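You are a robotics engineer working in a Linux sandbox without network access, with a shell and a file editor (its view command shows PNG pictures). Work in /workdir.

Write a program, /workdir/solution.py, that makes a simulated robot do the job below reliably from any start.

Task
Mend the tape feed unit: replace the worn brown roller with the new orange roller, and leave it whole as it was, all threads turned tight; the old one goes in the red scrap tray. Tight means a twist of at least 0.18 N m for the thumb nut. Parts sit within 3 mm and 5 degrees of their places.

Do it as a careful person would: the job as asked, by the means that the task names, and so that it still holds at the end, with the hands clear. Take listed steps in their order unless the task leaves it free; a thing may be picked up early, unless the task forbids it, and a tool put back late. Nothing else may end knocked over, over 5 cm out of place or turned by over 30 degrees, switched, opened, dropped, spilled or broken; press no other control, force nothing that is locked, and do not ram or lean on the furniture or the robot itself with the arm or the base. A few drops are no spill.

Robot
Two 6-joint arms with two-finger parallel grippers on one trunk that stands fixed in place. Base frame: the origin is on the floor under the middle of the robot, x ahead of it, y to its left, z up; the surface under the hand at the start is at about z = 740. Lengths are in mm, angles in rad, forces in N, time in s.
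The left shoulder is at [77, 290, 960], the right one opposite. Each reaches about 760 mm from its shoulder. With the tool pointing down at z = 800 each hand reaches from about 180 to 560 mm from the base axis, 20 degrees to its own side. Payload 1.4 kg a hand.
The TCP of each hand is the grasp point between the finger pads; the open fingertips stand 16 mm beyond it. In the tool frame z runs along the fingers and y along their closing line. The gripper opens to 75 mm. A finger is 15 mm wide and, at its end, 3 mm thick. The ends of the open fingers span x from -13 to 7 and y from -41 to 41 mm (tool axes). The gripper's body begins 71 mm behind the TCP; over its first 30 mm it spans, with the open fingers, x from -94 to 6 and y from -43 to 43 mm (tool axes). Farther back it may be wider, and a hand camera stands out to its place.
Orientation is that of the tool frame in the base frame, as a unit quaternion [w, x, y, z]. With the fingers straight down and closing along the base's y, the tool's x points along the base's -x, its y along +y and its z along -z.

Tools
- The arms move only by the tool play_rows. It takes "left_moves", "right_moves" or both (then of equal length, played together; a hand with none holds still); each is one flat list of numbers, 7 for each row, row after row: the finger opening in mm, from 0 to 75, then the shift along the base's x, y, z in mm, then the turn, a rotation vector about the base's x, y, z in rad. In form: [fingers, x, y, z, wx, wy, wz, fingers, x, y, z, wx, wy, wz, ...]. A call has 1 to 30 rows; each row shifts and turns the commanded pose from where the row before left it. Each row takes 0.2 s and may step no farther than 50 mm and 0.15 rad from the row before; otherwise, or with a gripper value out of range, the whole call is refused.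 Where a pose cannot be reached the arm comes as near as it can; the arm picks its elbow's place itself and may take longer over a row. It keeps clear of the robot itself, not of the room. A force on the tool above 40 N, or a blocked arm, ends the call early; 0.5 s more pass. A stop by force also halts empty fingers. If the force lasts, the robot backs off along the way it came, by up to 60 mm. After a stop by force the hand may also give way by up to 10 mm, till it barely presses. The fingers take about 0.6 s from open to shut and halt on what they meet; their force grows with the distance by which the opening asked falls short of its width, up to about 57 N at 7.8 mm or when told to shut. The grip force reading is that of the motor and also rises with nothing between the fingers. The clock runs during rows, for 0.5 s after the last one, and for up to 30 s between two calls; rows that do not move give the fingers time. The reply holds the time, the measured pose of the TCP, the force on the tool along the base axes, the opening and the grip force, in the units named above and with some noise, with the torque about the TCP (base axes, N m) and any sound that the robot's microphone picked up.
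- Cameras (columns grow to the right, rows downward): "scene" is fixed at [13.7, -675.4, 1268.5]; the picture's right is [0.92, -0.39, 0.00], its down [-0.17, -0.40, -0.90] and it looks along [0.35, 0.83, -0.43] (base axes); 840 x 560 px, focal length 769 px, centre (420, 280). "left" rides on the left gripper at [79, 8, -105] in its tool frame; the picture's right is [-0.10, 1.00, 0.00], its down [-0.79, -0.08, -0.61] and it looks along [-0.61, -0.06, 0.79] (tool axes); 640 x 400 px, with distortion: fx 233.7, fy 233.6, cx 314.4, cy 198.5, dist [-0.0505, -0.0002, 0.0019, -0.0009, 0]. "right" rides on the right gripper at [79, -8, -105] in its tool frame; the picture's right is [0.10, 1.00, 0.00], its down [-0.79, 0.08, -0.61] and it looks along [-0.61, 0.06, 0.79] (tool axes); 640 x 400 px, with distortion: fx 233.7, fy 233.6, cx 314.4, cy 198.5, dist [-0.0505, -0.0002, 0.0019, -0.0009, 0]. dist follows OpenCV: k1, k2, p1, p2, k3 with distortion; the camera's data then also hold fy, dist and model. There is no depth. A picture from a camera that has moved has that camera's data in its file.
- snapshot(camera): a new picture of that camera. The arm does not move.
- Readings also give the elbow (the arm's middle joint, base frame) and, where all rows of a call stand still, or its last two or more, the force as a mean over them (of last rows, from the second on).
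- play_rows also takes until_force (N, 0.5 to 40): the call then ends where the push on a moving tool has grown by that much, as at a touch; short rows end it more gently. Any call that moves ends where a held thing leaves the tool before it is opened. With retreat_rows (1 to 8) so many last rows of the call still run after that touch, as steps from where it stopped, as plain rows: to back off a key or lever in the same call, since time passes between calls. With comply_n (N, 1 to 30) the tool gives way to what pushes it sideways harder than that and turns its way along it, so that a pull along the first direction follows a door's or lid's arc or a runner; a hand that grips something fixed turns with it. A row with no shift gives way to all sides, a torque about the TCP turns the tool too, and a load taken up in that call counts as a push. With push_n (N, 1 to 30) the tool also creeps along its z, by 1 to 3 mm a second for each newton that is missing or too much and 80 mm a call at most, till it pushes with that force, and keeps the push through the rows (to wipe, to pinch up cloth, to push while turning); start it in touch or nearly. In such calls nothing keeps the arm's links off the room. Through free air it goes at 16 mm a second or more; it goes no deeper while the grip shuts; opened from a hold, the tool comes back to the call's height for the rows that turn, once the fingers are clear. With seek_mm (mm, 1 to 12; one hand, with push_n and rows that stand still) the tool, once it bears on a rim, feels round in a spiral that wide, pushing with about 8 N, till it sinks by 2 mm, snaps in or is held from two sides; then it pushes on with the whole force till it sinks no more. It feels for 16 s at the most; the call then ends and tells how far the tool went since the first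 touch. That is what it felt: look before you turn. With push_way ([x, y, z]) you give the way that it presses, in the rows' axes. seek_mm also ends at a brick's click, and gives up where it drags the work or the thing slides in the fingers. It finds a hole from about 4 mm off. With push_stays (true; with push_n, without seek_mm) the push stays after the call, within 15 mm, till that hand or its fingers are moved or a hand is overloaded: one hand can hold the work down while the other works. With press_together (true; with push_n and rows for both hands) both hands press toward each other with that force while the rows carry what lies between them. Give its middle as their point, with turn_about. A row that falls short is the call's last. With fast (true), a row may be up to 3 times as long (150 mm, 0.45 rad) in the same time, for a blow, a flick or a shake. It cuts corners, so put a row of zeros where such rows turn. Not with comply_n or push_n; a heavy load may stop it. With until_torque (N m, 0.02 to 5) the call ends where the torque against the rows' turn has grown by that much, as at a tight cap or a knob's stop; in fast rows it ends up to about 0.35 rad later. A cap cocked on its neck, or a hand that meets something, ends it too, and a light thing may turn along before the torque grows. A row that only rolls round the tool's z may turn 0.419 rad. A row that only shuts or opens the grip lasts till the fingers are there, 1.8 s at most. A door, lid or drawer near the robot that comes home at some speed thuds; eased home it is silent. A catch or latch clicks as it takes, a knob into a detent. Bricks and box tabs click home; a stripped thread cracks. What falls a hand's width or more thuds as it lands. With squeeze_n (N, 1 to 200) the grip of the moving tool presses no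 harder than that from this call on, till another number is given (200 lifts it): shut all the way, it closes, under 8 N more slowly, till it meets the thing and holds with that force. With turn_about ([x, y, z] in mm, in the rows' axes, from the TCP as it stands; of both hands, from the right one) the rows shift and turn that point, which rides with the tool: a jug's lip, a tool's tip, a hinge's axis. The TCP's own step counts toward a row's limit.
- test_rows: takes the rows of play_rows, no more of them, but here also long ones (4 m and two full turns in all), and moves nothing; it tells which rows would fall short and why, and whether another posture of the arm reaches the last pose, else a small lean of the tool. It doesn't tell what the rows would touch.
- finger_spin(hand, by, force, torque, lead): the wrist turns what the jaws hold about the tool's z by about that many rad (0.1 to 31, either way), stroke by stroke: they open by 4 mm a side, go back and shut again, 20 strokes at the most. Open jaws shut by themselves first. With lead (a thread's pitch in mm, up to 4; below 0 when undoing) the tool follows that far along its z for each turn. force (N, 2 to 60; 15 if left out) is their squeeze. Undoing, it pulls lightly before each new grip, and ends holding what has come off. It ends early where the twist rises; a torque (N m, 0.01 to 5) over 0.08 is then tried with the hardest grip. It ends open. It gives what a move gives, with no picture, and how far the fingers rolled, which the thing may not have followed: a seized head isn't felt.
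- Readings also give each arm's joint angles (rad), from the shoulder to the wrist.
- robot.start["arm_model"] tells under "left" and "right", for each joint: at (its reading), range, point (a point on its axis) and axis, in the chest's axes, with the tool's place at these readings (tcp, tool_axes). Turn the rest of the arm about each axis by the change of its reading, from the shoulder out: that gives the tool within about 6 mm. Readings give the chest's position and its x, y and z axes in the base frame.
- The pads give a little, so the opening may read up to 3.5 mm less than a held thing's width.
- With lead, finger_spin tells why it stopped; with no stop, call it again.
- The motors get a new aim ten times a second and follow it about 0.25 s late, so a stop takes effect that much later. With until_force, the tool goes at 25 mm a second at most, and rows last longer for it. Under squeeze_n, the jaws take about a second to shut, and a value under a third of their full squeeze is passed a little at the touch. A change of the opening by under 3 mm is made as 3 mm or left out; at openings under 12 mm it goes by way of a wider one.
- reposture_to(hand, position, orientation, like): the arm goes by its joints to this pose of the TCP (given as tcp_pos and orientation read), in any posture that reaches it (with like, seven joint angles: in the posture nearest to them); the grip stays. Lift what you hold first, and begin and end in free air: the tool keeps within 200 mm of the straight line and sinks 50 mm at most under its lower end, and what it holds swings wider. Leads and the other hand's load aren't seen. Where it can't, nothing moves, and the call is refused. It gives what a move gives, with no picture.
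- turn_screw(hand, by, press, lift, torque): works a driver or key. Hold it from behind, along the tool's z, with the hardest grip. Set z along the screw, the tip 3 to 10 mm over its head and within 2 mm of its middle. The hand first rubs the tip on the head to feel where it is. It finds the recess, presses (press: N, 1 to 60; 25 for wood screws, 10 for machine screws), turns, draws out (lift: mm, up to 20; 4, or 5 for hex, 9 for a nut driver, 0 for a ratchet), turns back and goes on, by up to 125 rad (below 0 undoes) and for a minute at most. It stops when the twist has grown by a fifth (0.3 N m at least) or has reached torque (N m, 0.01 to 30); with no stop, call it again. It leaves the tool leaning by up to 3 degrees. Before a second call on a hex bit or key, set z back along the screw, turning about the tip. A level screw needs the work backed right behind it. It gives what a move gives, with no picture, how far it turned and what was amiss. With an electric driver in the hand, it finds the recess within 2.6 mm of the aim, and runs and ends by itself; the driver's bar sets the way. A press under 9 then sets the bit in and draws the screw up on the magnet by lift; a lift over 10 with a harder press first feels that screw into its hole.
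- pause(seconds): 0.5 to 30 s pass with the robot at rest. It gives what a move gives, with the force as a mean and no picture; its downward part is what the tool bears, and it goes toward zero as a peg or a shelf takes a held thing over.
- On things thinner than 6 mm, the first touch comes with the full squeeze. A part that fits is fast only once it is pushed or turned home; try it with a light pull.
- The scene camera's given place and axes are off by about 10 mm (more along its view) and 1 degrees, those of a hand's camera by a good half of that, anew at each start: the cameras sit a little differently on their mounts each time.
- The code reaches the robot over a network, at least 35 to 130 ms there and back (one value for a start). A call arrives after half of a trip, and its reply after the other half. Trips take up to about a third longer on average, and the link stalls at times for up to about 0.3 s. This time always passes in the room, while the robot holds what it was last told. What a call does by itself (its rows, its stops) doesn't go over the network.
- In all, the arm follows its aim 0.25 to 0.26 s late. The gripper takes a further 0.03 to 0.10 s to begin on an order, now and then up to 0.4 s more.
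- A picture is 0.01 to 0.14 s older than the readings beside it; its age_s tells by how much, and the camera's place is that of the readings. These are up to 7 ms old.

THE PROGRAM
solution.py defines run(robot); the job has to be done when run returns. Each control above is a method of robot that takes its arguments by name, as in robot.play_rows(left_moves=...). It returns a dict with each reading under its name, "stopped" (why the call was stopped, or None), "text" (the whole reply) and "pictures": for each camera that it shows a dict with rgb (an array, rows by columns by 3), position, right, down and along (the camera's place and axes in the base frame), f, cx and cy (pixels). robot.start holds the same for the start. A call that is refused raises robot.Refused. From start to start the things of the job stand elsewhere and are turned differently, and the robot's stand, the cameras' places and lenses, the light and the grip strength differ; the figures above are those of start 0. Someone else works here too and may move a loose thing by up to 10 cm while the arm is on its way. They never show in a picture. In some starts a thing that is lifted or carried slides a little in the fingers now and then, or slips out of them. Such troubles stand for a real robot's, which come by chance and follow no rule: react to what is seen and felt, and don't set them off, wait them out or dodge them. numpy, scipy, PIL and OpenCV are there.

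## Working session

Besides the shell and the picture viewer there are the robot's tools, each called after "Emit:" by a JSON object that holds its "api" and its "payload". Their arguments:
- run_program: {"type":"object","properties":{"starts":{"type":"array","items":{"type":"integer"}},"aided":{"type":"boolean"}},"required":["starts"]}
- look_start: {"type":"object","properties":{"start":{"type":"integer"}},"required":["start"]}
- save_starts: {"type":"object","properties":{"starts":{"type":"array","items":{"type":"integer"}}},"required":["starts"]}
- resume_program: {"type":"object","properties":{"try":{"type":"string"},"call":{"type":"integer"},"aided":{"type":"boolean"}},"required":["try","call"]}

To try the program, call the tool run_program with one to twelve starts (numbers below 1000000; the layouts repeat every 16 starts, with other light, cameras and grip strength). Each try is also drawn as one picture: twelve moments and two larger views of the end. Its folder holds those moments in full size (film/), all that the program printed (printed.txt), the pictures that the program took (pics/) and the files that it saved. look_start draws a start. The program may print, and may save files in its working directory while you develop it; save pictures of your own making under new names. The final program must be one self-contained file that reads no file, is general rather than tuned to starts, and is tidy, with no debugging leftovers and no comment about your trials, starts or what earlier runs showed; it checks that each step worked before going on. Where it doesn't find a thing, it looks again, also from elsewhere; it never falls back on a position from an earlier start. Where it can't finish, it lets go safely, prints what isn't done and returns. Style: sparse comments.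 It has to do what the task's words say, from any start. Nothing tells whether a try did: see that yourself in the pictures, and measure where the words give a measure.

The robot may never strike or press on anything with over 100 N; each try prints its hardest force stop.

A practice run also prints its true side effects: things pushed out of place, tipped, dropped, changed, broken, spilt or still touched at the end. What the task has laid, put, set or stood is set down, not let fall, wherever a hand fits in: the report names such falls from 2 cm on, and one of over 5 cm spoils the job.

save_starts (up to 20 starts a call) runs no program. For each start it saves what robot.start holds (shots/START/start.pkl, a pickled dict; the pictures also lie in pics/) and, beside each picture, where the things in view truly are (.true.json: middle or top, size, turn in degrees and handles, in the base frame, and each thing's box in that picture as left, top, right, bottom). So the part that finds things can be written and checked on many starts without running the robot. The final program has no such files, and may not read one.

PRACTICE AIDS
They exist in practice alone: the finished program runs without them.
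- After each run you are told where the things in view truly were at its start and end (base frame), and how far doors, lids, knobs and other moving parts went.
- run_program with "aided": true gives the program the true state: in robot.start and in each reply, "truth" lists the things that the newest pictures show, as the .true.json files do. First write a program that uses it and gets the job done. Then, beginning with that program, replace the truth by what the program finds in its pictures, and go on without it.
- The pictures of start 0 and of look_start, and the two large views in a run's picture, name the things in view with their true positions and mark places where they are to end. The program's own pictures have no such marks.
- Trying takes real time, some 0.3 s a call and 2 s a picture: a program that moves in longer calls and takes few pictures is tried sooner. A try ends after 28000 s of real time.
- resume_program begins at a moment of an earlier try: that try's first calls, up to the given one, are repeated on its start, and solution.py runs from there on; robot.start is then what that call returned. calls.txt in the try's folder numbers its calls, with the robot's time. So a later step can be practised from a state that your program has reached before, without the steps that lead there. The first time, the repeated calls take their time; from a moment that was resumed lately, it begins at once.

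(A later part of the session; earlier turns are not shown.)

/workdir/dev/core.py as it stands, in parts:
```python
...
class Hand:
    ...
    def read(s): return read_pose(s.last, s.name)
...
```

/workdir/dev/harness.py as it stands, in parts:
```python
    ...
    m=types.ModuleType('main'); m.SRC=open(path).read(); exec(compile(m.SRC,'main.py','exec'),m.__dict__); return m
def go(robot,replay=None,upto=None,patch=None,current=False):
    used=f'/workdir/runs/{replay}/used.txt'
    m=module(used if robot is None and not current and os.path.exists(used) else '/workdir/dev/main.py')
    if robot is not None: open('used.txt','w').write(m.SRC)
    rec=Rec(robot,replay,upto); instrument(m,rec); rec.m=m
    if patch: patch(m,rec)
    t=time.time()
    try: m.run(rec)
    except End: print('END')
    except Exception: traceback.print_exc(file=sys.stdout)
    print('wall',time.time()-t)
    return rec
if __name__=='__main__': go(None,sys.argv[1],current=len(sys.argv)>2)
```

```bash
cd /workdir && sed -n 520,960p dev/main.py
```

```text
        q = np.tile([0, 0.5, 1.8, 0.9, 1.57, 0], (len(T), 1))
        q[:, 0] = self.at[0] + self.axis[0, 2] * (np.arctan2(d[:, 1], d[:, 0]) - np.arctan2(d0[1], d0[0]))
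        _, R, axes, _ = self.forward(q)
        q[:, 5] = (rotvec(T[:, :3, :3] @ R.swapaxes(1, 2)) * axes[:, 5]).sum(1)
        for _ in range(9):
            p, R, axes, points = self.forward(q)
            error = np.c_[(T[:, :3, 3] - p) / 300, rotvec(T[:, :3, :3] @ R.swapaxes(1, 2))]
            J = np.concatenate([np.cross(axes, p[:, None] - points) / 300, axes], 2)
            step = np.linalg.solve(J @ J.swapaxes(1, 2) + 1e-4 * np.eye(6), J @ error[..., None])
            q = q + np.clip(step[..., 0], -0.5, 0.5)
        margin = np.minimum(q - self.range[:, 0], self.range[:, 1] - q).min(1)
        return np.where(np.linalg.norm(error, axis=1) < 2e-3, margin, -1)


def camera_pose(picture):
    axes = np.array([picture['right'], picture['down'], picture['along']]).T
    return pose(picture['position'], Rotation.from_matrix(axes).as_matrix())


def hand_points(opening):
    """Points on the fingers, the body and the camera, in the tool's frame."""
    edge = np.vstack([line(a, b, 5, 0)[0] for a, b in zip(FINGER[:-1], FINGER[1:])])
    outer = np.c_[edge[:, 0], np.interp(edge[:, 2], FINGER[:4, 2], FINGER[:4, 1]), edge[:, 2]]
    finger = np.vstack([edge, outer, grid([6, -25, -55], [31], [-55, -72])]) + [0, opening / 2, 0]
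    body = grid([-94, -75, -55], [-43, -20, 0, 20, 43], [-50, -100])
    camera, wrist = grid([40, 70, 100], [-28, 0, 28], [-85, -120]), grid([-80, -10], [-35, 35], [-140, -180])
    return np.vstack([finger, finger * [1, -1, 1], body, camera, wrist])


class Hand:
    """All poses given and taken are true ones; shift and tilt lead from the arm's readings to those."""

    def __init__(self, robot, name):
        self.robot, self.name, self.side = robot, name, 1 if name == 'left' else -1
        self.arm = Arm(robot.start, name)
        self.shift, self.tilt = np.zeros(3), np.eye(3)
        self.note(robot.start)
        self.aim, self.opening = self.reading, float(np.clip(self.width, 0, 75))
        self.mount = inv(camera_pose(robot.start['pictures'][name])) @ self.reading
        self.tool = None
        self.part, self.grasp, self.holding = None, None, False
        self.rest_pose = hand_pose(np.array([300, 380 * self.side, 970]), 0, 0)

    def note(self, reply):
        w, x, y, z = reply[self.name + '_orientation']
        self.reading = pose(reply[self.name + '_tcp_pos'], Rotation.from_quat([x, y, z, w]).as_matrix())
        self.width = reply[self.name + '_grip_width']
        self.torque = reply[self.name + '_wrist_torque'][2]

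    def to_true(self, T):
        R = self.tilt @ T[:3, :3]
        return pose(apply(T, WRIST) + self.shift - R @ WRIST, R)

    def to_reading(self, T):
        R = self.tilt.T @ T[:3, :3]
        return pose(apply(T, WRIST) - self.shift - R @ WRIST, R)

    def pose(self):
        return self.to_true(self.reading)

    def correct(self, T):
        self.shift, self.tilt = apply(T, WRIST) - apply(self.reading, WRIST), T[:3, :3] @ self.reading[:3, :3].T

    def margin(self, poses):
        return self.arm.margin(np.array([self.to_reading(T) for T in poses]))

    def unwound(self, yaw):
        middle = -self.side * np.pi / 4
        return middle + wrap(yaw - middle)

    def calibrate(self, view):
        """Finds the tool in the camera's frame from the outline of the open fingers."""
        across = np.arange(-14, 14.1, 1.5)
        fit = view.fit(fingers_outline(self.width), np.eye(4), self.mount, [4, 4, 9, 0.007, 0.007, 0.007],
                       grid(across, across, np.arange(-24, 31, 3)), swell=0.3)
        if fit.match > 0.85:
            self.tool = fit.pose
        return self.tool is not None

    def picture(self):
        picture = self.robot.snapshot(camera=self.name)['pictures'][self.name]
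        self.reading = camera_pose(picture) @ self.mount
        return picture

    def play(self, steps, **options):
        """Plays (opening, pose) rows, where a pose of None stands still. Tells whether the call was stopped."""
        for first in range(0, len(steps), 30):
            rows, aim = [], self.aim
            for opening, T in steps[first:first + 30]:
                T = aim if T is None else self.to_reading(T)
                rows += [opening, *(T[:3, 3] - aim[:3, 3]), *rotvec(T[:3, :3] @ aim[:3, :3].T)]
                aim = T
            try:
                reply = self.robot.play_rows(**{self.name + '_moves': [round(float(v), 5) for v in rows]}, **options)
            except self.robot.Refused as refusal:
                raise Setback(f'a move was refused ({refusal})') from None
            self.note(reply)
            fell_short = any('out of reach' in key for key in reply)
            self.aim, self.opening = self.reading if reply['stopped'] or fell_short else aim, opening
            if self.holding and (self.width < self.span() - 7 or 'left the tool' in (reply['stopped'] or '')):
                self.holding, self.part.pose, self.part.lost = False, self.load_pose(), True
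                raise Setback(f'the {self.part.name} slipped out of the fingers')
            if reply['stopped']:
                return True
        return False

    def way(self, goals, step, turn_step=0.135):
        A, poses = self.to_true(self.aim), []
        for B in goals:
            spin = (self.unwound(yaw_of(B)) - self.unwound(yaw_of(A))) * UP
            d, w = B[:3, 3] - A[:3, 3], rotvec(turn(-spin) @ B[:3, :3] @ A[:3, :3].T)
            n = int(np.ceil(max(np.linalg.norm(d) / step, (abs(spin[2]) + np.linalg.norm(w)) / turn_step, 1e-9)))
            poses += [pose(A[:3, 3] + d * t, turn(spin * t) @ turn(w * t) @ A[:3, :3]) for t in np.arange(1, n + 1) / n]
            A = B
        return poses

    def move(self, *goals, step=35, opening=None):
        """A move through free air. The aim is drawn toward the reading, so that errors after stops die away."""
        opening = self.opening if opening is None else opening
        if self.play([(opening, T) for T in self.way(goals, step)]):
            raise Setback(f'the {self.name} hand met something')
        if np.linalg.norm(self.pose()[:3, 3] - goals[-1][:3, 3]) > 25:
            raise Setback(f'the {self.name} hand fell short')
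        lag = self.reading[:3, 3] - self.aim[:3, 3], rotvec(self.reading[:3, :3] @ self.aim[:3, :3].T)
        self.aim = pose(self.aim[:3, 3] + 0.3 * lag[0], turn(0.3 * lag[1]) @ self.aim[:3, :3])

    def travel(self, goal, opening=None):
        here = self.pose()
        if apart(here, goal) < 15 and abs(wrap(yaw_of(goal) - yaw_of(here))) < 0.3:
            return self.move(goal, opening=opening)
        if aloft(here)[2, 3] > here[2, 3] + 5:
            self.move(aloft(here))
        self.move(aloft(goal), goal, opening=opening)

    def sink(self, depth, step=3.0, give=3.5):
        """Goes down step by step till the hand stays behind by the give. Tells whether it did."""
        start, aim = self.pose()[2, 3], self.to_true(self.aim)
        for d in np.arange(step, depth + step, step):
            stopped = self.play([(self.opening, raised(aim, -d))])
            sunk = start - self.pose()[2, 3]
            if stopped or d - sunk > give:
                self.play([(self.opening, raised(aim, -sunk - 1))])
                return True
        return False

    def pull(self, height):
        """Goes up, and tells how far the hand has followed."""
        start = self.pose()[2, 3]
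        aim = self.to_true(self.aim)
        self.play([(self.opening, T) for T in self.way([raised(aim, start + height - aim[2, 3])], 5)], until_force=30)
        return self.pose()[2, 3] - start

    def rest(self):
        if apart(self.pose(), self.rest_pose) > 40:
            self.travel(self.rest_pose)

    def prepare(self, part):
        self.part, self.grasp = part, part.grasp

    def span(self):
        return self.part.span(self.grasp)

    def load_pose(self):
        return self.pose() @ self.grasp

    def pose_for(self, T, yaw):
        return tool_pose(self.part, self.grasp, T, yaw)

    def shut(self, before=(), squeeze=None):
        squeeze = self.part.squeeze if squeeze is None else squeeze
        if self.play([*before, (0, None)], squeeze_n=squeeze, fast=bool(before)) or abs(self.width - self.span()) > 4:
            self.release()
            self.part.lost, self.part.mounted = True, False
            raise Setback(f'the fingers missed the {self.part.name}')

    def release(self):
        if self.holding:
            self.holding, self.part.pose = False, self.load_pose()
        self.play([(self.part.opening, None)])

    def arc(self, T, start, end, rise=0.0):
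        """Rows that turn the hand about the part at T."""
        n = int(np.ceil(abs(end - start) / 0.42))
        return [self.pose_for(raised(T, rise * t), start + (end - start) * t) for t in np.arange(1, n + 1) / n]


# The job

class Job:
    def __init__(self, robot):
        self.hands = [Hand(robot, 'left'), Hand(robot, 'right')]
        self.table, self.room = np.zeros(CELLS.shape[:2], bool), None
        self.unit, self.tray, self.bridge = Unit('tape feed unit'), Tray('scrap tray'), Bridge('bridge')
        self.new = Roller('orange roller', [(0.37, 0.17), (1.2, 0.7)])
        self.worn = Roller('worn roller', [(0.1, 0.08), (0.42, 0.45)])
        self.nuts = [Nut('thumb nut'), Nut('thumb nut')]
        self.parts = [self.new, self.worn, self.bridge, *self.nuts]
        self.setbacks, self.dice = 0, np.random.default_rng(0)

    def other(self, hand):
        return self.hands[hand is self.hands[0]]

    # Seeing

    def look(self, hand):
        """Takes a picture, and sets the hand's pose and the place of its load right by it."""
        view = View(hand.picture())
        if hand.tool is None and not hand.calibrate(view):
            return None
        view.hide_hand(hand.tool, hand.width)
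        if hand.holding:
            self.check_load(hand, view)
            view.cover(view.hidden, apply(hand.tool @ hand.grasp, hand.part.corners()))
        view.sighted = self.unit.pose is not None and apart(hand.pose(), self.unit.pose) < 175 and self.sight(hand, view)
        view.place = hand.pose() @ inv(hand.tool)
        return view

    def sight(self, hand, view):
        A, B, across = hand.tool, inv(hand.pose()) @ self.unit.pose, np.arange(-24, 24.1, 2)
        fit = view.fit(self.unit.outline, A, B, [4, 4, 4, 0.015, 0.015, 0.015], reaches=(8, 5, 3, 2, 2), swell=0.3)
        if fit.match < 0.88:
            again = view.fit(self.unit.outline, A, B, [10, 10, 10, 0.06, 0.06, 0.06], grid(across, across, [-10, 0, 10]),
                             (10, 10, 8, 5, 3, 2, 2), swell=0.3)
            fit = max(fit, again, key=lambda f: f.match)
        if fit.match < 0.8 or fit.seen < 0.35:
            return False
        hand.correct(self.unit.pose @ inv(fit.pose) @ hand.tool)
        return True

    def check_load(self, hand, view):
        A, B = hand.tool @ pose(hand.grasp[:3, 3]), pose(R=hand.grasp[:3, :3])
        spread = [4, 0.5, 4, 0.01, 0.05, 0.01]
        fit = view.fit(hand.part.outline, A, B, spread)
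        if fit.match < 0.85:
            again = view.fit(hand.part.outline, A, B, spread, grid(np.arange(-15, 15.1), [0], [-6, -3, 0, 3, 6, 9]))
            fit = max(fit, again, key=lambda f: f.match)
        view.load_seen = fit.match > 0.75 and fit.seen > 0.3
        if view.load_seen:
            hand.grasp = inv(hand.tool) @ fit.pose

    def look_at_unit(self, hand):
        view = self.look(hand)
        if not view.sighted:
            raise Setback('the unit does not show clearly')
        return view

    def spot_unit(self, hand, view):
        near, arrow = np.arange(-9, 9.1, 1.5), line((-26, 0, 0), (-41, 0, 0), 7)[0]
        half_turn = upright((0, 0, 0), np.pi)
        for guess in view.blobs(self.unit, PLATE, view.hidden, 0.25, 3):
            T, spread = inv(view.place) @ guess, [15, 15, 20, 0.06, 0.06, 0.08]
            T = view.fit(self.unit.outline, T, np.eye(4), spread, grid(near, near, [0]), (8, 8, 5, 3)).pose
            for side in (T, T @ half_turn):
                if not view.tint(side, arrow)[0] > 0.25:
                    continue
                fit = view.fit(self.unit.outline, side, np.eye(4), spread)
                if fit.match > 0.85 and fit.seen > 0.5:
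                    if self.unit.pose is None:
                        self.lay_out(hand.reading, inv(fit.pose) @ hand.tool)
                    hand.correct(self.unit.pose @ inv(fit.pose) @ hand.tool)
                    view.place = hand.pose() @ inv(hand.tool)
                    return True
        return False

    def lay_out(self, reading, tool_on_unit):
        yaw = wrap(yaw_of(reading) - yaw_of(tool_on_unit))
        yaw = yaw if abs(yaw) > 0.12 else 0.0  # a smaller turn is within the error of the readings
        x, y, _ = apply(reading, WRIST) - turn(yaw * UP) @ apply(tool_on_unit, WRIST)
        self.unit.pose = upright((x, y, PLATE), yaw)
        self.seat(self.bridge, 0, BRIDGE_SEAT, STUD_TOP)
        self.seat(self.worn, AXLE, 0, AXLE_TOP)
        for nut, y in zip(self.nuts, (-STUD, STUD)):
            self.seat(nut, y, NUT_SEAT, STUD_TOP)

    def seat(self, part, y, z, entry):
        part.pose = part.seat = self.unit.pose @ pose((0, y, z))
        part.entry, part.mounted = entry - z, True

    def unit_boxes(self):
        """The body, the lugs and what stands on the plate."""
        spans = [((-50, -85, -40), (50, 85, 0)), ((-12, -107, -40), (12, 107, -33)), ((-5, -21, 0), (5, 21, AXLE_TOP))]
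        spans += [((-7, y - 7, 0), (7, y + 7, STUD_TOP)) for y in (-STUD, STUD)]
        y = -(inv(self.unit.pose) @ self.worn.seat)[1, 3]
        spans.append(((-15, y - 15, 0), (15, y + 15, 29)))
        return [(self.unit.pose, *span) for span in spans] + [part.box() for part in self.parts if part.mounted]

    def masked(self, view, boxes):
        mask = view.hidden.copy()
        for T, low, high in boxes:
            view.cover(mask, apply(inv(view.place) @ T, grid(*zip(low, high))))
        return mask

    def footings(self, view, thing):
        """Where the thing was, then where patches of its colour are; each with a mask of what hides that level."""
        boxes, z = self.unit_boxes(), 0.6 * thing.height
        levels = {TABLE: (self.masked(view, boxes), None), PLATE: (view.hidden, boxes[0])}
        if self.bridge.mounted and thing in self.nuts:
            levels[PLATE + NUT_SEAT] = view.hidden, self.bridge.box()
        if thing.pose is not None and not thing.lost:
            x, y, floor = thing.footing()
            floor = min(levels, key=lambda height: abs(height - floor))
            yield upright((x, y, floor), 0 if thing.round else yaw_of(thing.pose)), levels[floor][0]
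        found = []
        for floor, (mask, support) in levels.items():
            if support is None:
                found += [(raised(T, -z), mask) for T in view.blobs(thing, floor + z, mask, 0.3)]
            elif thing.lost:
                found += [(raised(T, -z), mask) for T in view.blobs(thing, floor + z, mask, 0)
                          if box_gap(T[:3, 3] - (z + 2) * UP, support) < 3]
        others = [part.footing() for part in self.loose_parts() if part is not thing and part.name == thing.name]
        others += [nut.footing() for nut in self.nuts if nut.mounted and thing in self.nuts]
        found = [(T, mask) for T, mask in found if all(np.linalg.norm(T[:3, 3] - at) > 22 for at in others)]
        yield from found if thing.pose is None else sorted(found, key=lambda footing: apart(footing[0], thing.pose))

    def spot(self, view, thing):
        if thing.lost and self.spot_at_home(view, thing):
            return True
        near, tilt = np.arange(-9, 9.1, 1.5) * (1 if thing.round else 1.6), 0.02 + thing.wobble
        spread = [10, 10, (2 if view.sighted else 8) + 60 * thing.wobble, tilt, tilt, 0.3]
        for footing, mask in self.footings(view, thing):
            A, fits = inv(view.place) @ footing, []
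            for B in thing.ways_to_rest():
                fit = view.fit(thing.loose_outline, A, B, spread, grid(near, near, [0]), mask=mask, swell=0.35, within=1)
                fits.append((fit.merit + 0.04 * (not fits), fit, B))
                if not 0.1 < fits[0][0] < 0.99:
                    break
            merit, fit, B = max(fits, key=lambda entry: entry[0])
            if merit > 0.8 and fit.seen > 0.5 and thing.has_tint(view, fit.pose):
                T, thing.lost = view.place @ fit.pose, False
                thing.pose = level(T @ inv(B)) @ B if not thing.wobble else T if T[2, 2] < 0.995 else level(T)
                return True
        return False

    def spot_at_home(self, view, part):
        """Tells whether a lost part has landed on its pin, or in the tray if it is the worn roller."""
        lift = None if part.seat is None or not view.sighted else self.lift_on_pin(view, part)
        if lift is not None:
            part.pose, part.lost, part.mounted = raised(part.seat, lift), False, True
        elif part is self.worn and self.worn_in_tray(view):
            part.pose, part.lost = raised(self.tray.pose, 4), False
        return not part.lost

    def lift_on_pin(self, view, part):
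        """How far the part sits above its seat, or None if it isn't on its pin."""
        fit = view.fit(part.outline, inv(view.place) @ part.seat, np.eye(4), [0.7, 0.7, 8, 0.01, 0.01, 0.01],
                       grid([0], [0], np.arange(-2, part.entry + 1, 0.5)))
        if fit.match > 0.6 and fit.seen > 0.35 and part.has_tint(view, fit.pose):
            return (inv(part.seat) @ view.place @ fit.pose)[2, 3]
        return None

    def viewpoints(self, hand, around=None):
        poses = []
        if around is not None:
            x = min(around[0, 3], self.unit.pose[0, 3] + 20)
            for dx, dy, yaw in [(0, 0, 0), (0, 0, 1.3), (0, 0, -1.3), (-60, 130, 0), (-60, -130, 0)]:
                poses.append(hand_pose(np.array([max(x + dx, 240), around[1, 3] + dy, TABLE + 180]), yaw))
        for x, y, yaw in [(310, 130, 0), (300, 380, 0), (240, 200, 0), (400, 150, -1.2), (420, 380, 0), (330, 0, -0.8)]:
            poses.append(hand_pose(np.array([x, y * hand.side, 970]), yaw * hand.side, 0 if x < 320 else LEAN))
        return [T for T, margin in zip(poses, hand.margin(poses)) if margin > 0.05]

    def find(self, hand, thing, view=None):
        """Finds the thing, looking from more places if need be."""
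        if self.spot(self.look(hand) if view is None else view, thing):
            return
        for seeker in [hand] if hand.holding else [hand, self.other(hand)]:
            self.other(seeker).rest()
            for T in self.viewpoints(seeker, thing.pose):
                seeker.travel(T)
                if self.spot(self.look(seeker), thing):
                    return
        raise Impasse(f'the {thing.name} is nowhere to be seen')

    def map_table(self, view):
        u, shown = view.from_above(TABLE, view.hidden)
        self.table |= shown & view.green(u) & (np.linalg.norm(CELLS - view.place[:2, 3], axis=2) < 450)
        points = np.dstack([CELLS, np.full(self.table.shape, TABLE + 1)])
        disc = cv2.getStructuringElement(cv2.MORPH_ELLIPSE, (21, 21))
        known = self.table | (box_gap(points, self.unit_boxes()[0]) < 25)
        if self.tray.pose is not None:
            known |= box_gap(points, self.tray.box()) < 25
        known = cv2.morphologyEx(known.astype(np.uint8), cv2.MORPH_CLOSE, disc)
        self.room = CELL * (distance_transform_edt(known) - distance_transform_edt(1 - known))

    def survey(self):
        for hand in self.hands[::-1]:
            for T in self.viewpoints(hand):
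                hand.travel(T, 75)
                view = self.look(hand)
                if view and self.spot_unit(hand, view):
                    break
            else:
                raise Setback(f'the {hand.name} camera does not find the unit')
            self.take_stock(view)
            hand.travel(hand.rest_pose, 0)
            self.take_stock(self.look(hand))
        for thing in (self.tray, self.new):
            if thing.pose is None:
                self.find(self.hands[0], thing)

    def take_stock(self, view):
        for thing in (self.tray, self.new):
            if thing.pose is None:
                self.spot(view, thing)
        self.map_table(view)

    # Planning

    def loose_parts(self):
        return [part for part in self.parts if part.pose is not None and not part.mounted and not part.lost]

    def obstacles(self, but=()):
        trunk = np.eye(4), (-300, -600, 0), (150, 600, 865)
        return [trunk, *self.unit_boxes(), *(t.box() for t in (self.tray, *self.loose_parts()) if t not in but)]

    def rate(self, hand, part, poses, but=(), seated=False):
        """The merit of each pose of the tool at the part. After setbacks, chance has a say, so that tries differ."""
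        margin = np.minimum(hand.margin(poses), hand.margin([aloft(P) for P in poses]))
        merit, fair = 40 * np.minimum(margin, 0.35), margin > 0.07
        if hand.holding:
            yaws = hand.unwound(np.array([yaw_of(P) for P in (hand.pose(), *poses)]))
            merit -= (2 if part.round else 30) * abs(yaws[1:] - yaws[0])
        if not seated:
            X = np.array([apply(P, hand_points(part.opening)) for P in poses])
            gap = np.min([box_gap(X, box).min(1) for box in self.obstacles([part, *but])], 0)
            past_table = np.minimum(cell_value(self.room, X) + 0.5 * (X[..., 2] - TABLE), 0).min(1)
            merit += np.minimum(gap, 25) - 25 + 0.5 * past_table + self.setbacks * self.dice.random(len(poses))
            fair &= (gap > (10 if hand.holding else 2)) & (X[..., 2].min(1) > [apply(P, PAD)[2] - 12 for P in poses])
        return np.where(fair, merit, -np.inf)

    def best_grip(self, hand, part, T, but=(), grasp=None):
        """The best yaw of the hand for the part at T, after its merit; None if there is none."""
        seated = part.seat is not None and apart(T, part.seat) < 1 and T[2, 3] > PLATE - 5
        free = part.round and not seated
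        yaws = hand.unwound(np.arange(24) * np.pi / 12 if free else yaw_of(T) + np.array([-1, 1]) * np.pi / 2)
        poses = [tool_pose(part, part.grasp if grasp is None else grasp, T, yaw) for yaw in yaws]
        merit = self.rate(hand, part, poses, but, seated)
        return (merit.max(), yaws[merit.argmax()]) if np.isfinite(merit.max()) else None

    def any_grip(self, part):
        """Hand, yaw and lean for a part however it lies, best such that it can be stood up."""
        options = []
```

```bash
cd /workdir && sed -n 960,1353p dev/main.py
```

```text
        options = []
        for hand in self.hands:
            grips = grid(hand.unwound(np.arange(24) * np.pi / 12), LEANS)
            poses = [part.grip_pose(*grip) for grip in grips]
            for P, (_, lean), merit in zip(poses, grips, self.rate(hand, part, poses)):
                needed = part.upright_lean(inv(P) @ part.pose)
                tilt_left = np.pi if needed is None else abs(needed - np.clip(needed, LEANS[0], LEANS[-1]))
                options.append((merit - 60 * tilt_left - 10 * abs(lean - LEAN), hand, yaw_of(P), lean))
        merit, *grip = max(options, key=lambda option: option[0])
        if not np.isfinite(merit):
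            raise Setback(f'no hand gets at the {part.name}')
        return grip

    def free_places(self, hand, taker):
        """Pose and yaw for the load at bare places from which the taker can pick it again, the nearest first."""
        part, here = hand.part, hand.load_pose()
        needed = part.upright_lean(hand.grasp)
        lean = LEAN if needed is None else np.clip(needed, LEANS[0], LEANS[-1])
        rest = part.resting((hand_pose(UP, np.pi / 2, lean) @ hand.grasp)[:3, :3]) if part.round else np.eye(4)
        offsets = grid(np.arange(-165, 30, 15), np.arange(-300, 301, 15), [TABLE - PLATE])
        places = [self.unit.pose @ pose(offset) for offset in offsets]
        spine = line((0, -part.length / 2, 0), (0, part.length / 2, 0), 9, part.width / part.length / 2)[0]
        for T in sorted(places, key=lambda T: apart(T, here) + 0.5 * apart(T, self.unit.pose)):
            X = apply(T, spine + 5 * UP)
            if (cell_value(self.room, X).min() > 35 and min(box_gap(X, box).min() for box in self.obstacles([part])) > 45
                    and all(box_gap(X, p.box()).min() > 60 for p in self.loose_parts() if p is not part)):
                grips = [self.best_grip(hand, part, T @ rest, grasp=hand.grasp), self.best_grip(taker, part, T)]
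                if all(grips) and min(grips)[0] > -5:
                    yield T @ rest, grips[0][1]

    def swing(self, hand, nut):
        """The widest run of yaws through which the hand can turn the nut."""
        yaws = -hand.side * np.pi / 4 + np.radians(np.arange(-175, 176, 5))
        poses = [tool_pose(nut, nut.grasp, nut.seat, yaw) for yaw in yaws]
        fair = np.minimum(hand.margin(poses), hand.margin([aloft(T) for T in poses])) > 0.08
        ends = np.flatnonzero(np.diff(np.r_[0, fair, 0])).reshape(-1, 2)
        return max(((yaws[a], yaws[b - 1]) for a, b in ends), key=np.ptp, default=(0, 0))

    def nut_hand(self, nut):
        hand = max(self.hands, key=lambda h: np.ptp(self.swing(h, nut)) - 0.002 * apart(h.rest_pose, nut.seat))
        if np.ptp(self.swing(hand, nut)) < 1:
            raise Impasse('no hand can turn the thumb nut')
        return hand

    def best_hand(self, part, goal, but=()):
        """The hand that reaches the goal; if both do, one that reaches the part as well."""
        def merit(hand):
            grips = [self.best_grip(hand, part, T, but) for T in (goal, level(part.pose))]
            at_work = 0.01 * apart(hand.pose(), hand.rest_pose)
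            return [grip is not None for grip in grips], sum(grip[0] for grip in grips if grip) + at_work

        hand = max(self.hands, key=merit)
        if not merit(hand)[0][0]:
            raise Impasse(f'no hand gets at the place of the {part.name}')
        return hand

    # Picking and placing

    def reach_in(self, hand, T, yaw):
        """Brings the open fingers round a part that sits on the unit."""
        goal = hand.pose_for(T, yaw)
        hand.travel(aloft(goal), hand.part.opening)
        self.look_at_unit(hand)
        hand.move(raised(goal, 20))
        view = self.look_at_unit(hand)
        hand.move(raised(goal, 14), goal, step=8)
        return view

    def grip_for(self, hand, part, T, but=()):
        grip = self.best_grip(hand, part, T, but)
        if grip is None:
            raise Setback(f'the {hand.name} hand has no room for the {part.name}')
        return grip[1]

    def close_in(self, hand, part, yaw, lean):
        """Brings the open fingers round a loose part, unless it lies otherwise than was thought."""
        at, tilt = part.footing(), part.pose[2, 2]

        def as_thought():
            return np.linalg.norm(part.footing() - at) < 20 and abs(part.pose[2, 2] - tilt) < 0.1 and not part.mounted

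        hand.travel(aloft(part.grip_pose(yaw, lean)), part.opening)
        self.find(hand, part)
        if not as_thought():
            return False
        self.other(hand).rest()
        hand.travel(raised(part.grip_pose(yaw, lean), 28), part.opening)
        at = part.footing()
        if not self.spot(self.look(hand), part):
            raise Setback(f'the {part.name} does not show from close by')
        if not as_thought():
            return False
        goal = part.grip_pose(yaw, lean)
        hand.move(raised(goal, 22), goal, step=10)
        hand.grasp = inv(goal) @ part.pose
        return True

    def pick(self, hand, part, yaw, lean=LEAN):
        self.other(hand).rest()
        hand.prepare(part)
        if part.mounted:
            self.reach_in(hand, part.pose, yaw)
        elif not self.close_in(hand, part, yaw, lean):
            return False
        hand.shut()
        hand.holding, mounted, part.mounted = True, part.mounted, False
        if mounted and hand.pull(part.entry + 8) < part.entry:
            hand.sink(part.entry + 10)
            hand.release()
            part.pose, part.mounted = part.seat, True
            raise Setback(f'the {part.name} sticks')
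        hand.move(aloft(hand.pose()), step=20)
        return True

    def fetch(self, hand, part):
        """Gets the part into this hand. If it has fallen over or is out of reach, it is first put somewhere better."""
        for _ in range(10):
            grip = part.stands() and self.best_grip(hand, part, part.pose)
            if not grip:
                self.shift(part, hand)
            elif self.pick(hand, part, grip[1]):
                return
        raise Setback(f'the {part.name} cannot be picked')

    def shift(self, part, taker=None):
        if part.mounted:
            hand = self.best_hand(part, part.pose)
            yaw, lean = self.grip_for(hand, part, part.pose), LEAN
        else:
            hand, yaw, lean = self.any_grip(part)
        if self.pick(hand, part, yaw, lean):
            self.park(hand, taker)

    def set_down(self, hand, T, yaw):
        hand.move(aloft(hand.pose_for(T, yaw)), hand.pose_for(raised(T, 9), yaw), step=20)
        if not hand.sink(27):
            raise Setback(f'the {hand.part.name} found no footing')
        hand.release()
        hand.move(aloft(hand.pose()))

    def park(self, hand, taker=None):
        part = hand.part
        for T, yaw in self.free_places(hand, taker or hand):
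            aside = T if part.round else T @ pose((45, 0, 0))
            hand.travel(aloft(hand.pose_for(aside, yaw)))
            if self.is_bare(self.look(hand), part, T):
                self.set_down(hand, T, yaw)
                return self.find(hand, part)
        raise Impasse(f'there is no room to put the {part.name} down')

    def is_bare(self, view, part, T):
        u, shown = view.from_above(TABLE, self.masked(view, self.obstacles([part])[1:]))
        half = np.array([part.width, part.length, 0]) / 2
        shown &= box_gap(np.dstack([CELLS, np.full(shown.shape, TABLE)]), (level(T), -half, half + UP)) < 15
        white = (view.pixel(view.layers['white'], u) > 150) & ~view.green(u)
        taken = shown & (white | (view.pixel(view.layers['warm'], u) > 25))
        if taken.sum() * CELL ** 2 < 120:
            return True
        self.room = np.minimum(self.room, CELL * distance_transform_edt(~taken))
        return False

    def line_up(self, hand, T, yaw):
        """Brings the load to T, each time from above, so that the arm's lag is the same and drops out."""
        for _ in range(6):
            hand.move(hand.pose_for(raised(T, 6), yaw), hand.pose_for(T, yaw), step=4)
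            self.look_at_unit(hand)
            hand.aim = hand.reading
            error = inv(hand.pose_for(T, yaw) @ hand.grasp) @ hand.load_pose()
            if np.linalg.norm(error[:2, 3]) < 0.6 and (hand.part.round or abs(yaw_of(error)) < 0.007):
                return

    def offers(self, hand, yaw):
        """Holds the load over its pins again and again, a little nearer or farther along the camera's view."""
        part = hand.part
        toward = -np.array([np.cos(yaw), np.sin(yaw), 0])
        for offset in (0, 1.5, -1.5, 0, 3, -3):
            if not part.round:
                hand.travel(aloft(hand.pose_for(part.seat @ pose((-85, 0, 0)), yaw)))
                if not self.look(hand).load_seen:
                    raise Setback(f'the {part.name} does not show in the fingers')
            hand.travel(aloft(hand.pose_for(part.seat, yaw)))
            self.look_at_unit(hand)
            if np.linalg.norm(rotvec(hand.pose_for(part.seat, yaw)[:3, :3] @ hand_pose(UP, yaw)[:3, :3].T)) > 0.25:
                break
            self.line_up(hand, pose(offset * toward) @ raised(part.seat, part.entry + 4), yaw)
            yield
            hand.move(aloft(hand.pose()), step=15)
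        raise Setback(f'the {part.name} does not go on')

    def load_lift(self, hand):
        self.look(hand)
        return (inv(hand.part.seat) @ hand.load_pose())[2, 3]

    # The steps

    def take_off(self, part):
        for _ in range(5):
            if not part.on_unit():
                return
            if part.mounted and part in self.nuts:
                self.park(self.unscrew(part))
            else:
                self.shift(part)
        raise Setback(f'the {part.name} is still on the unit')

    def unscrew(self, nut):
        hand = self.nut_hand(nut)
        self.other(hand).rest()
        hand.prepare(nut)
        low, high = self.swing(hand, nut)
        lift = self.lift_on_pin(self.reach_in(hand, nut.seat, low), nut) or 0.0
        back = []
        for _ in range(int(10 * 2 * np.pi / (high - low))):
            T = raised(nut.seat, np.clip(lift, 0, THREAD_START - NUT_SEAT))
            hand.shut(back + [(nut.opening, hand.pose_for(T, low))], 200)
            before = hand.pose()[2, 3]
            hand.play([(0, P) for P in hand.arc(T, low, high, 7)], fast=True)
            if hand.pose()[2, 3] - before > 4.5 and hand.pull(10) > 5.5:
                hand.holding, nut.mounted = True, False
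                hand.move(aloft(hand.pose()), step=20)
                return hand
            lift += PITCH * (high - low) / (2 * np.pi)
            back = [(nut.opening, P) for P in [None, *hand.arc(raised(T, 4), high, low, -3.5)]]
        hand.release()
        raise Setback('the thumb nut does not come off')

    def tell_rollers_apart(self):
        hand = self.best_hand(self.worn, self.worn.seat)
        self.other(hand).rest()
        hand.prepare(self.worn)
        hand.travel(aloft(hand.pose_for(self.worn.seat, self.grip_for(hand, self.worn, self.worn.seat))), self.worn.opening)
        view = self.look_at_unit(hand)
        tints = {y: view.tint(inv(view.place) @ self.unit.pose, circle(12, 25, (0, y))[0]).sum() for y in (-AXLE, AXLE)}
        if not np.ptp(list(tints.values())) > 0.25:
            raise Setback('the rollers cannot be told apart')
        self.seat(self.worn, max(tints, key=tints.get), 0, AXLE_TOP)
        self.new.seat, self.new.entry = self.worn.seat, self.worn.entry

    def scrap(self):
        worn, tray = self.worn, self.tray
        if apart(worn.pose, tray.pose) < 30:
            return
        hand = self.best_hand(worn, raised(tray.pose, 4), [tray])
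        self.fetch(hand, worn)
        for _ in range(4):
            T = raised(tray.pose, 4)
            yaw = self.grip_for(hand, worn, T, [tray])
            hand.travel(aloft(hand.pose_for(T, yaw)))
            self.find(hand, tray)
            if apart(tray.pose, hand.load_pose()) < 25:
                break
        else:
            raise Setback('the tray is not where it seemed')
        self.set_down(hand, raised(tray.pose, 4), yaw)
        if not self.worn_in_tray(self.look(hand)):
            worn.lost = True
            raise Setback('the worn roller does not show in the tray')

    def worn_in_tray(self, view):
        X = apply(inv(view.place) @ self.tray.pose, grid(np.arange(-44, 45, 2), np.arange(-54, 55, 2), [18]))
        u = view.project(X)
        r, g, b = view.pixel(view.rgb, u[view.shown(u, view.hidden)]).T
        return 4 * ((r > g) & (g - b > 0.13 * r + 3)).sum() > 250

    def put_on(self, part):
        if part.mounted and part.pose[2, 3] < part.seat[2, 3] + 2:
            return
        hand = self.best_hand(part, part.seat)
        self.fetch(hand, part)
        for _ in self.offers(hand, self.grip_for(hand, part, part.seat)):
            hand.sink(part.entry + 14, 4)
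            lift = self.load_lift(hand)
            if 3 < lift < part.entry - 4:
                hand.sink(lift + 12, 4, 8)
                lift = self.load_lift(hand)
            if lift < 3:
                break
        hand.release()
        part.pose, part.mounted = part.seat, True
        hand.move(raised(hand.pose(), 25), step=12)
        hand.move(aloft(hand.pose()))

    def screw_on(self, nut):
        hand = self.nut_hand(nut)
        low, high = self.swing(hand, nut)
        if not nut.mounted:
            self.fetch(hand, nut)
            for _ in self.offers(hand, high):
                hand.sink(15)
                T = pose((0, 0, (inv(nut.seat) @ hand.load_pose())[2, 3] - 4)) @ nut.seat
                hand.play([(0, P) for P in hand.arc(T, high, low, -1)], fast=True)
                if hand.pull(10) < 5:
                    break
            hand.release()
            nut.pose, nut.mounted = nut.seat, True
            hand.move(raised(hand.pose(), 25))
        self.other(hand).rest()
        hand.prepare(nut)
        self.run_down(hand, nut, low, high)
        self.tighten(hand, nut, high)
        hand.move(aloft(hand.pose()))

    def nut_lift(self, view, nut):
        lift = self.lift_on_pin(view, nut)
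        if lift is None:
            nut.lost, nut.mounted = True, False
            raise Setback('the thumb nut is not on its stud')
        return max(lift, 0.0)

    def run_down(self, hand, nut, low, high):
        lift = self.nut_lift(self.reach_in(hand, raised(nut.seat, THREAD_START - NUT_SEAT), high), nut)
        back = []
        for _ in range(int(10 * 2 * np.pi / (high - low))):
            T = raised(nut.seat, lift)
            hand.shut(back + [(nut.opening, hand.pose_for(T, high))])
            stopped = hand.play([(0, P) for P in hand.arc(T, high, low, -0.5)], fast=True, until_torque=0.2)
            lift = max(lift - PITCH * (high - low) / (2 * np.pi), 0)
            back = [(nut.opening, P) for P in [None, *hand.arc(T, hand.unwound(yaw_of(hand.pose())), high)]]
            if stopped or lift == 0:
                hand.play(back, fast=True)
                lift, back = self.nut_lift(self.look_at_unit(hand), nut), []
                if stopped and lift < 1.5:
                    return
        hand.release()
        raise Setback('the thumb nut does not run down')

    def tighten(self, hand, nut, high):
        """Turns till the pads slip on the nut, which keeps the thread from harm, and measures that twist."""
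        for squeeze in (40, 200):
            hand.move(hand.pose_for(nut.seat, high), hand.pose_for(nut.seat, high - 0.3))
            friction = hand.torque
            hand.shut(squeeze=squeeze)
            twists = []
            for yaw in high - 0.3 - 0.17 * np.arange(1, 9):
                hand.play([(0, T) for T in hand.way([hand.pose_for(nut.seat, yaw)], 5, 0.06)])
                twists.append(hand.torque - friction)
            hand.release()
            if max(twists) > 0.23:
                return
        raise Setback('the thumb nut does not get tight')

    def recover(self):
        for hand in self.hands:
            if not hand.holding and hand.part is not None and hand.opening == 0:
                hand.release()
            if apart(hand.pose(), hand.rest_pose) > 40:
                hand.move(aloft(hand.pose()), step=15)
            if hand.holding:
                self.park(hand)
        for part in self.parts:
            if part.lost:
                self.find(min(self.hands, key=lambda hand: apart(hand.pose(), part.pose)), part)

    def attempt(self, step):
        for self.setbacks in range(8):
            try:
                if self.setbacks:
                    self.recover()
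                return step()
            except Setback as setback:
                print(f'Trying again: {setback}.')
        raise Impasse('too many setbacks')

    def withdraw(self):
        for hand in sorted(self.hands, key=lambda h: h.pose()[2, 3]):
            for action in (lambda: hand.holding and self.park(hand), lambda: hand.part and hand.release(), hand.rest):
                try:
                    action()
                except (Setback, Impasse) as trouble:
                    print(f'While withdrawing: {trouble}.')

    def run(self):
        first, second = self.nuts
        steps = [('find the unit, the new roller and the tray', self.survey),
                 ('take the first thumb nut off', lambda: self.take_off(first)),
                 ('take the second thumb nut off', lambda: self.take_off(second)),
                 ('take the bridge off', lambda: self.take_off(self.bridge)),
                 ('tell which roller is the worn one', self.tell_rollers_apart),
                 ('put the worn roller in the scrap tray', self.scrap),
                 ('put the orange roller on', lambda: self.put_on(self.new)),
                 ('put the bridge back', lambda: self.put_on(self.bridge)),
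                 ('screw the first thumb nut tight', lambda: self.screw_on(first)),
                 ('screw the second thumb nut tight', lambda: self.screw_on(second))]
        try:
            while steps:
                self.attempt(steps[0][1])
                print(f'Done: {steps.pop(0)[0]}.')
        except Impasse as impasse:
            print(f'Stopped, because {impasse}. Not done: {"; ".join(name for name, _ in steps)}.')
        self.withdraw()


def run(robot):
    Job(robot).run()
```

```bash
cd /workdir && for s in 2 3 4 5 8 11 14 6 7 9 10 13; do echo "== $s: $(grep -c . runs/019_start$s/printed.txt) lines; last t $(grep -o '^#[0-9]* [0-9.]* ' runs/019_start$s/printed.txt | tail -1)"; grep -n 'Trying\|Stopped\|withdrawing' runs/019_start$s/printed.txt | cut -c1-130; done; ls runs/019_start2
```

```text
== 2: 358 lines; last t #327 547.8 
== 3: 355 lines; last t #324 556.8 
== 4: 366 lines; last t #335 547.7 
== 5: 413 lines; last t #371 601.1 
165:Trying again: the right hand fell short.
== 8: 375 lines; last t #340 573.4 
189:Trying again: the bridge does not show from close by.
== 11: 357 lines; last t #326 513.4 
== 14: 403 lines; last t #367 576.8 
46:Trying again: the fingers missed the thumb nut.
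== 6: 430 lines; last t #354 614.9 
41:Trying again: the fingers missed the thumb nut.
56:Trying again: the thumb nut does not show from close by.
159:Trying again: the worn roller does not show in the tray.
426:Stopped, because the thumb nut is nowhere to be seen. Not done: screw the second thumb nut tight.
== 7: 139 lines; last t #113 230.4 
87:Trying again: the thumb nut slipped out of the fingers.
98:Trying again: the right hand fell short.
104:Trying again: the right hand fell short.
110:Trying again: the right hand fell short.
116:Trying again: the right hand fell short.
122:Trying again: the right hand fell short.
128:Trying again: the right hand fell short.
134:Trying again: the right hand fell short.
135:Stopped, because too many setbacks. Not done: take the second thumb nut off; take the bridge off; tell which roller is the wor
== 9: 412 lines; last t #355 447.7 
59:Trying again: the unit does not show clearly.
65:Trying again: the unit does not show clearly.
71:Trying again: the unit does not show clearly.
77:Trying again: the unit does not show clearly.
153:Trying again: the unit does not show clearly.
159:Trying again: the unit does not show clearly.
165:Trying again: the unit does not show clearly.
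242:Trying again: the bridge does not show in the fingers.
267:Trying again: the bridge does not show in the fingers.
293:Trying again: the bridge does not show in the fingers.
318:Trying again: the bridge does not show in the fingers.
343:Trying again: the bridge slipped out of the fingers.
355:Trying again: the right hand met something.
368:Trying again: the bridge does not show in the fingers.
394:Trying again: the bridge does not show in the fingers.
395:Stopped, because too many setbacks. Not done: put the bridge back; screw the first thumb nut tight; screw the second thumb nut
== 10: 413 lines; last t #320 590.8 
41:Trying again: the fingers missed the thumb nut.
82:Trying again: the thumb nut does not show from close by.
129:Trying again: the thumb nut does not show from close by.
144:Trying again: the thumb nut does not show from close by.
204:Trying again: the fingers missed the thumb nut.
240:Trying again: the unit does not show clearly.
246:Trying again: the unit does not show clearly.
385:Trying again: the right hand fell short.
388:Trying again: the right hand fell short.
391:Trying again: the right hand fell short.
394:Trying again: the right hand fell short.
397:Trying again: the right hand fell short.
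400:Trying again: the right hand fell short.
403:Trying again: the right hand fell short.
406:Trying again: the right hand fell short.
407:Stopped, because too many setbacks. Not done: screw the first thumb nut tight; screw the second thumb nut tight.
409:While withdrawing: the right hand fell short.
== 13: 149 lines; last t #134 229.6 
132:Stopped, because there is no room to put the worn roller down. Not done: put the worn roller in the scrap tray; put the orange
calls.txt
film
film.png
log.pkl
pics
printed.txt
solution.py
used.txt
```

```bash
cd /workdir && python3 - <<'E'
import re
s=open('dev/harness.py').read()
s=s.replace('''def go(robot,replay=None,upto=None,patch=None,current=False):
''','''def go(robot,replay=None,upto=None,patch=None,current=False):
    if robot is not None:
        out=sys.stdout; f=open('details.txt','w')
        class Tee:
            def write(s,t):
                f.write(t); f.flush()
                if t.startswith(('Trying','Stopped','While','Traceback','  File','REPLAY')) or 'Error' in t: out.write(t[:150]+'\\n')
            def flush(s): out.flush()
        sys.stdout=Tee()
        try: return go2(robot,replay,upto,patch,current)
        finally: sys.stdout=out
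    return go2(robot,replay,upto,patch,current)
def go2(robot,replay=None,upto=None,patch=None,current=False):
''')
open('dev/harness.py','w').write(s)
E
sed -n 14,48p runs/019_start14/printed.txt | cut -c1-200; echo; sed -n 30,44p runs/019_start6/printed.txt | cut -c1-200; echo;  sed -n 30,44p runs/019_start10/printed.txt | cut -c1-200
```

```text
#12 look survey unit 0.90(0.77)/1.00 sighted True shift [-6.8 -3.2  4. ] [ 2.  -0.5 -1.4]
#13 21.9 l move<travel pad [302.  380.2 970.9] yaw -0 F [-3.9  0.1 -2.1] tq -0.03 g 0.0  
#14 look survey  sighted False shift [-7.1 -3.8  4.2] [ 2.1 -0.6 -1.4]
Done: find the unit, the new roller and the tray.
#15 25.5 r move<travel pad [463.1 -47.5 867.6] yaw -80 F [-7.1 -5.2 -1.9] tq 0.03 g 40.0  
#16 look look_at_unit<reach_in<unscrew unit 1.00(0.99)/0.54 sighted True shift [-0.3 -1.9  0.3] [ 1.1  0.6 -1.1]
#17 26.4 r move<reach_in pad [464.5 -48.7 852.5] yaw -80 F [-7.5 -5.2 -0.9] tq -0.04 g 40.0  
#18 look look_at_unit<reach_in<unscrew unit 1.00(1.00)/0.58 sighted True shift [-0.4 -1.9  0.4] [ 1.2  0.5 -1.1]
#19 27.6 r move<reach_in pad [465.5 -48.3 832.7] yaw -80 F [-1.2 -1.7  1.4] tq 0.03 g 40.0  
     lift -0.34 nut 0.95(0.95)/1.00 err [ 0.   0.5 -0.3] tilt 0/0
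#20 28.9 r shut<unscrew pad [465.4 -48.4 830.8] yaw -80 F [-6.2 -4.6 -0.3] tq 0.03 g 24.4  
#21 31.4 r unscrew<take_off pad [463.5 -45.7 832. ] yaw 139 F [-8.8 -2.  -8.3] tq -0.07 g 24.4  
#22 35.4 r shut<unscrew pad [465.6 -50.3 830.5] yaw -80 F [-6.4 -5.7 -0.2] tq 0.04 g 24.7  
#23 38.0 r unscrew<take_off pad [462.5 -44.7 832.1] yaw 140 F [-13.6  -6.1  -8.2] tq -0.04 g 24.7  
#24 41.4 r shut<unscrew pad [465.7 -49.2 831.3] yaw -80 F [-1.8 -1.6  2.4] tq -0.02 g 24.4  
#25 44.0 r unscrew<take_off pad [462.6 -44.7 832.9] yaw 140 F [ -9.3  -2.5 -10.9] tq -0.06 g 24.4  
#26 47.6 r shut<unscrew pad [465.5 -49.2 832.2] yaw -80 F [-5.3 -4.3 -0.9] tq 0.06 g 24.2  
#27 50.3 r unscrew<take_off pad [462.8 -45.  833. ] yaw 140 F [-13.2  -5.3  -8. ] tq -0.07 g 24.2  
#28 53.9 r shut<unscrew pad [465.6 -50.7 832.8] yaw -80 F [-6.2 -4.2  0.3] tq 0.02 g 24.7  
#29 56.4 r unscrew<take_off pad [462.  -44.5 834.3] yaw 140 F [-13.9  -5.9 -10. ] tq -0.06 g 24.7  
#30 60.0 r shut<unscrew pad [465.9 -49.9 833.7] yaw -80 F [5.  2.7 3.8] tq 0.04 g 24.4  
#31 62.6 r unscrew<take_off pad [462.8 -45.1 835. ] yaw 140 F [-13.5  -3.9  -9.3] tq -0.07 g 24.4  
#32 66.3 r shut<unscrew pad [465.5 -50.2 834.2] yaw -80 F [-9.1 -6.2  0.2] tq 0.02 g 24.2  
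#33 68.9 r unscrew<take_off pad [462.3 -45.  835.7] yaw 140 F [-12.1  -5.4 -10. ] tq -0.05 g 24.2  
#34 72.5 r shut<unscrew pad [465.4 -49.7 835.2] yaw -80 F [-7.9 -6.2  0.3] tq 0.02 g 24.7  
#35 75.2 r unscrew<take_off pad [462.6 -44.5 837. ] yaw 140 F [-10.6  -3.4  -9.4] tq -0.08 g 24.7  
#36 78.8 r shut<unscrew pad [465.5 -49.4 835.2] yaw -80 F [5.3 2.9 2.6] tq 0.01 g 24.7  
#37 81.4 r unscrew<take_off pad [462.9 -45.  837.3] yaw 139 F [-1.   3.  -9.5] tq -0.06 g 24.7  
#38 85.0 r shut<unscrew pad [465.3 -49.5 837.1] yaw -80 F [-6.4 -4.6 -0.5] tq 0.03 g 24.2  
#39 87.8 r unscrew<take_off pad [464.5 -47.9 841.2] yaw 140 F [ 8.7  5.  -1.6] tq -0.01 g 24.2  
#40 91.8 r shut<unscrew pad [466.8 -49.  837.3] yaw -80 F [-3.4 -2.9  0.7] tq 0.01 g 0.0   heard: thud
#41 93.2 r release<shut pad [467.3 -49.5 837.6] yaw -80 F [-1.1 -1.4  0. ] tq 0.02 g 40.0  
Trying again: the fingers missed the thumb nut.
#42 94.2 r move<recover pad [468.1 -52.1 862.7] yaw -80 F [-2.5 -2.6 -1.8] tq -0.04 g 40.0  
#43 look find<recover unit 1.00(1.00)/0.49 sighted True shift [-0.8 -1.1 -0.9] [ 1.1  0.6 -1. ]

#26 52.9 r shut<unscrew pad [409.3 -93.5 832.6] yaw -80 F [-0.8 -0.7  1.6] tq 0.05 g 24.1  
#27 55.5 r unscrew<take_off pad [405.9 -92.6 833.9] yaw 140 F [ -8.5  -4.1 -10.3] tq -0.05 g 24.1  
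#28 59.0 r shut<unscrew pad [409.3 -93.8 833.1] yaw -80 F [-5.8 -4.8  0.3] tq 0.05 g 24.7  
#29 61.6 r unscrew<take_off pad [406.1 -92.6 834.2] yaw 140 F [ -8.5  -4.1 -10.4] tq -0.07 g 24.7  
#30 65.1 r shut<unscrew pad [409.9 -94.2 833.4] yaw -80 F [-6.3 -4.8  1.5] tq 0.06 g 24.7  
#31 67.7 r unscrew<take_off pad [406.  -92.3 834.4] yaw 140 F [-10.1  -5.7 -10. ] tq -0.02 g 24.7  
#32 71.2 r shut<unscrew pad [409.6 -94.2 833.8] yaw -80 F [-3.3 -3.5  1.4] tq 0.05 g 24.1  
#33 73.8 r unscrew<take_off pad [408.8 -91.9 840.1] yaw 140 F [-6.4 -3.1 -1.2] tq -0.06 g 24.1  
#34 74.7 r pull<unscrew pad [408.6 -92.8 845.2] yaw 140 F [ 0.3  0.6 -3. ] tq -0.02 g 24.1  
#35 78.3 r shut<unscrew pad [409.8 -93.7 834. ] yaw -80 F [-3.7 -3.2  0. ] tq 0.0 g 0.0  
#36 79.2 r release<shut pad [409.3 -93.4 833.6] yaw -80 F [ 0.4 -0.3  1. ] tq 0.05 g 40.0  
Trying again: the fingers missed the thumb nut.
#37 80.2 r move<recover pad [410.1 -94.2 860.2] yaw -80 F [-0.8 -0.6 -2.7] tq 0.01 g 40.0  
#38 look find<recover unit 0.86(0.86)/0.59 unit 0.86(0.86)/0.59 sighted True shift [ 1.5 -2.1 -2.3] [0.4 4.1 0.5]
     lift None nut 0.00(0.00)/0.00 

#26 59.1 r shut<unscrew pad [419.7 -99.7 833.1] yaw -80 F [-5.4 -3.  -0.2] tq -0.02 g 24.1  
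#27 61.7 r unscrew<take_off pad [418.3 -96.2 835.3] yaw 140 F [ -7.8  -3.2 -10.1] tq -0.03 g 24.1  
#28 65.8 r shut<unscrew pad [419.6 -99.1 833.2] yaw -80 F [ 0.  -0.4  0.7] tq 0.03 g 24.8  
#29 68.5 r unscrew<take_off pad [418.4 -96.2 834.8] yaw 140 F [-11.1  -4.2  -9.7] tq -0.06 g 24.8  
#30 72.6 r shut<unscrew pad [419.4 -99.9 833.5] yaw -80 F [-0.8 -0.6  0.5] tq 0.03 g 24.8  
#31 75.3 r unscrew<take_off pad [417.9 -95.9 835.4] yaw 140 F [-7.1 -3.1 -9.5] tq -0.04 g 24.8  
#32 79.4 r shut<unscrew pad [419.5 -99.4 833.6] yaw -80 F [-0.9 -0.5  1.6] tq 0.06 g 24.1  
#33 82.2 r unscrew<take_off pad [419.9 -98.8 840.9] yaw 140 F [ 0.9  2.4 -0.3] tq -0.01 g 24.1  
#34 83.3 r pull<unscrew pad [418.5 -99.3 846.3] yaw 140 F [ 0.6  1.2 -3. ] tq -0.03 g 24.1  
#35 86.9 r shut<unscrew pad [419.5 -99.2 834.2] yaw -80 F [2.4 1.1 0.9] tq 0.03 g 0.0  
#36 88.1 r release<shut pad [419.5 -99.4 833.9] yaw -80 F [2.  0.4 1. ] tq 0.0 g 39.9  
Trying again: the fingers missed the thumb nut.
#37 89.2 r move<recover pad [ 420.6 -100.1  860.3] yaw -80 F [ 0.7  0.4 -2.8] tq -0.04 g 39.9  
#38 look find<recover unit 1.00(1.00)/0.56 sighted True shift [ 4.8  0.8 -0.2] [-1.5  0.1 -0.6]
     lift None nut 0.00(0.00)/0.00 
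```

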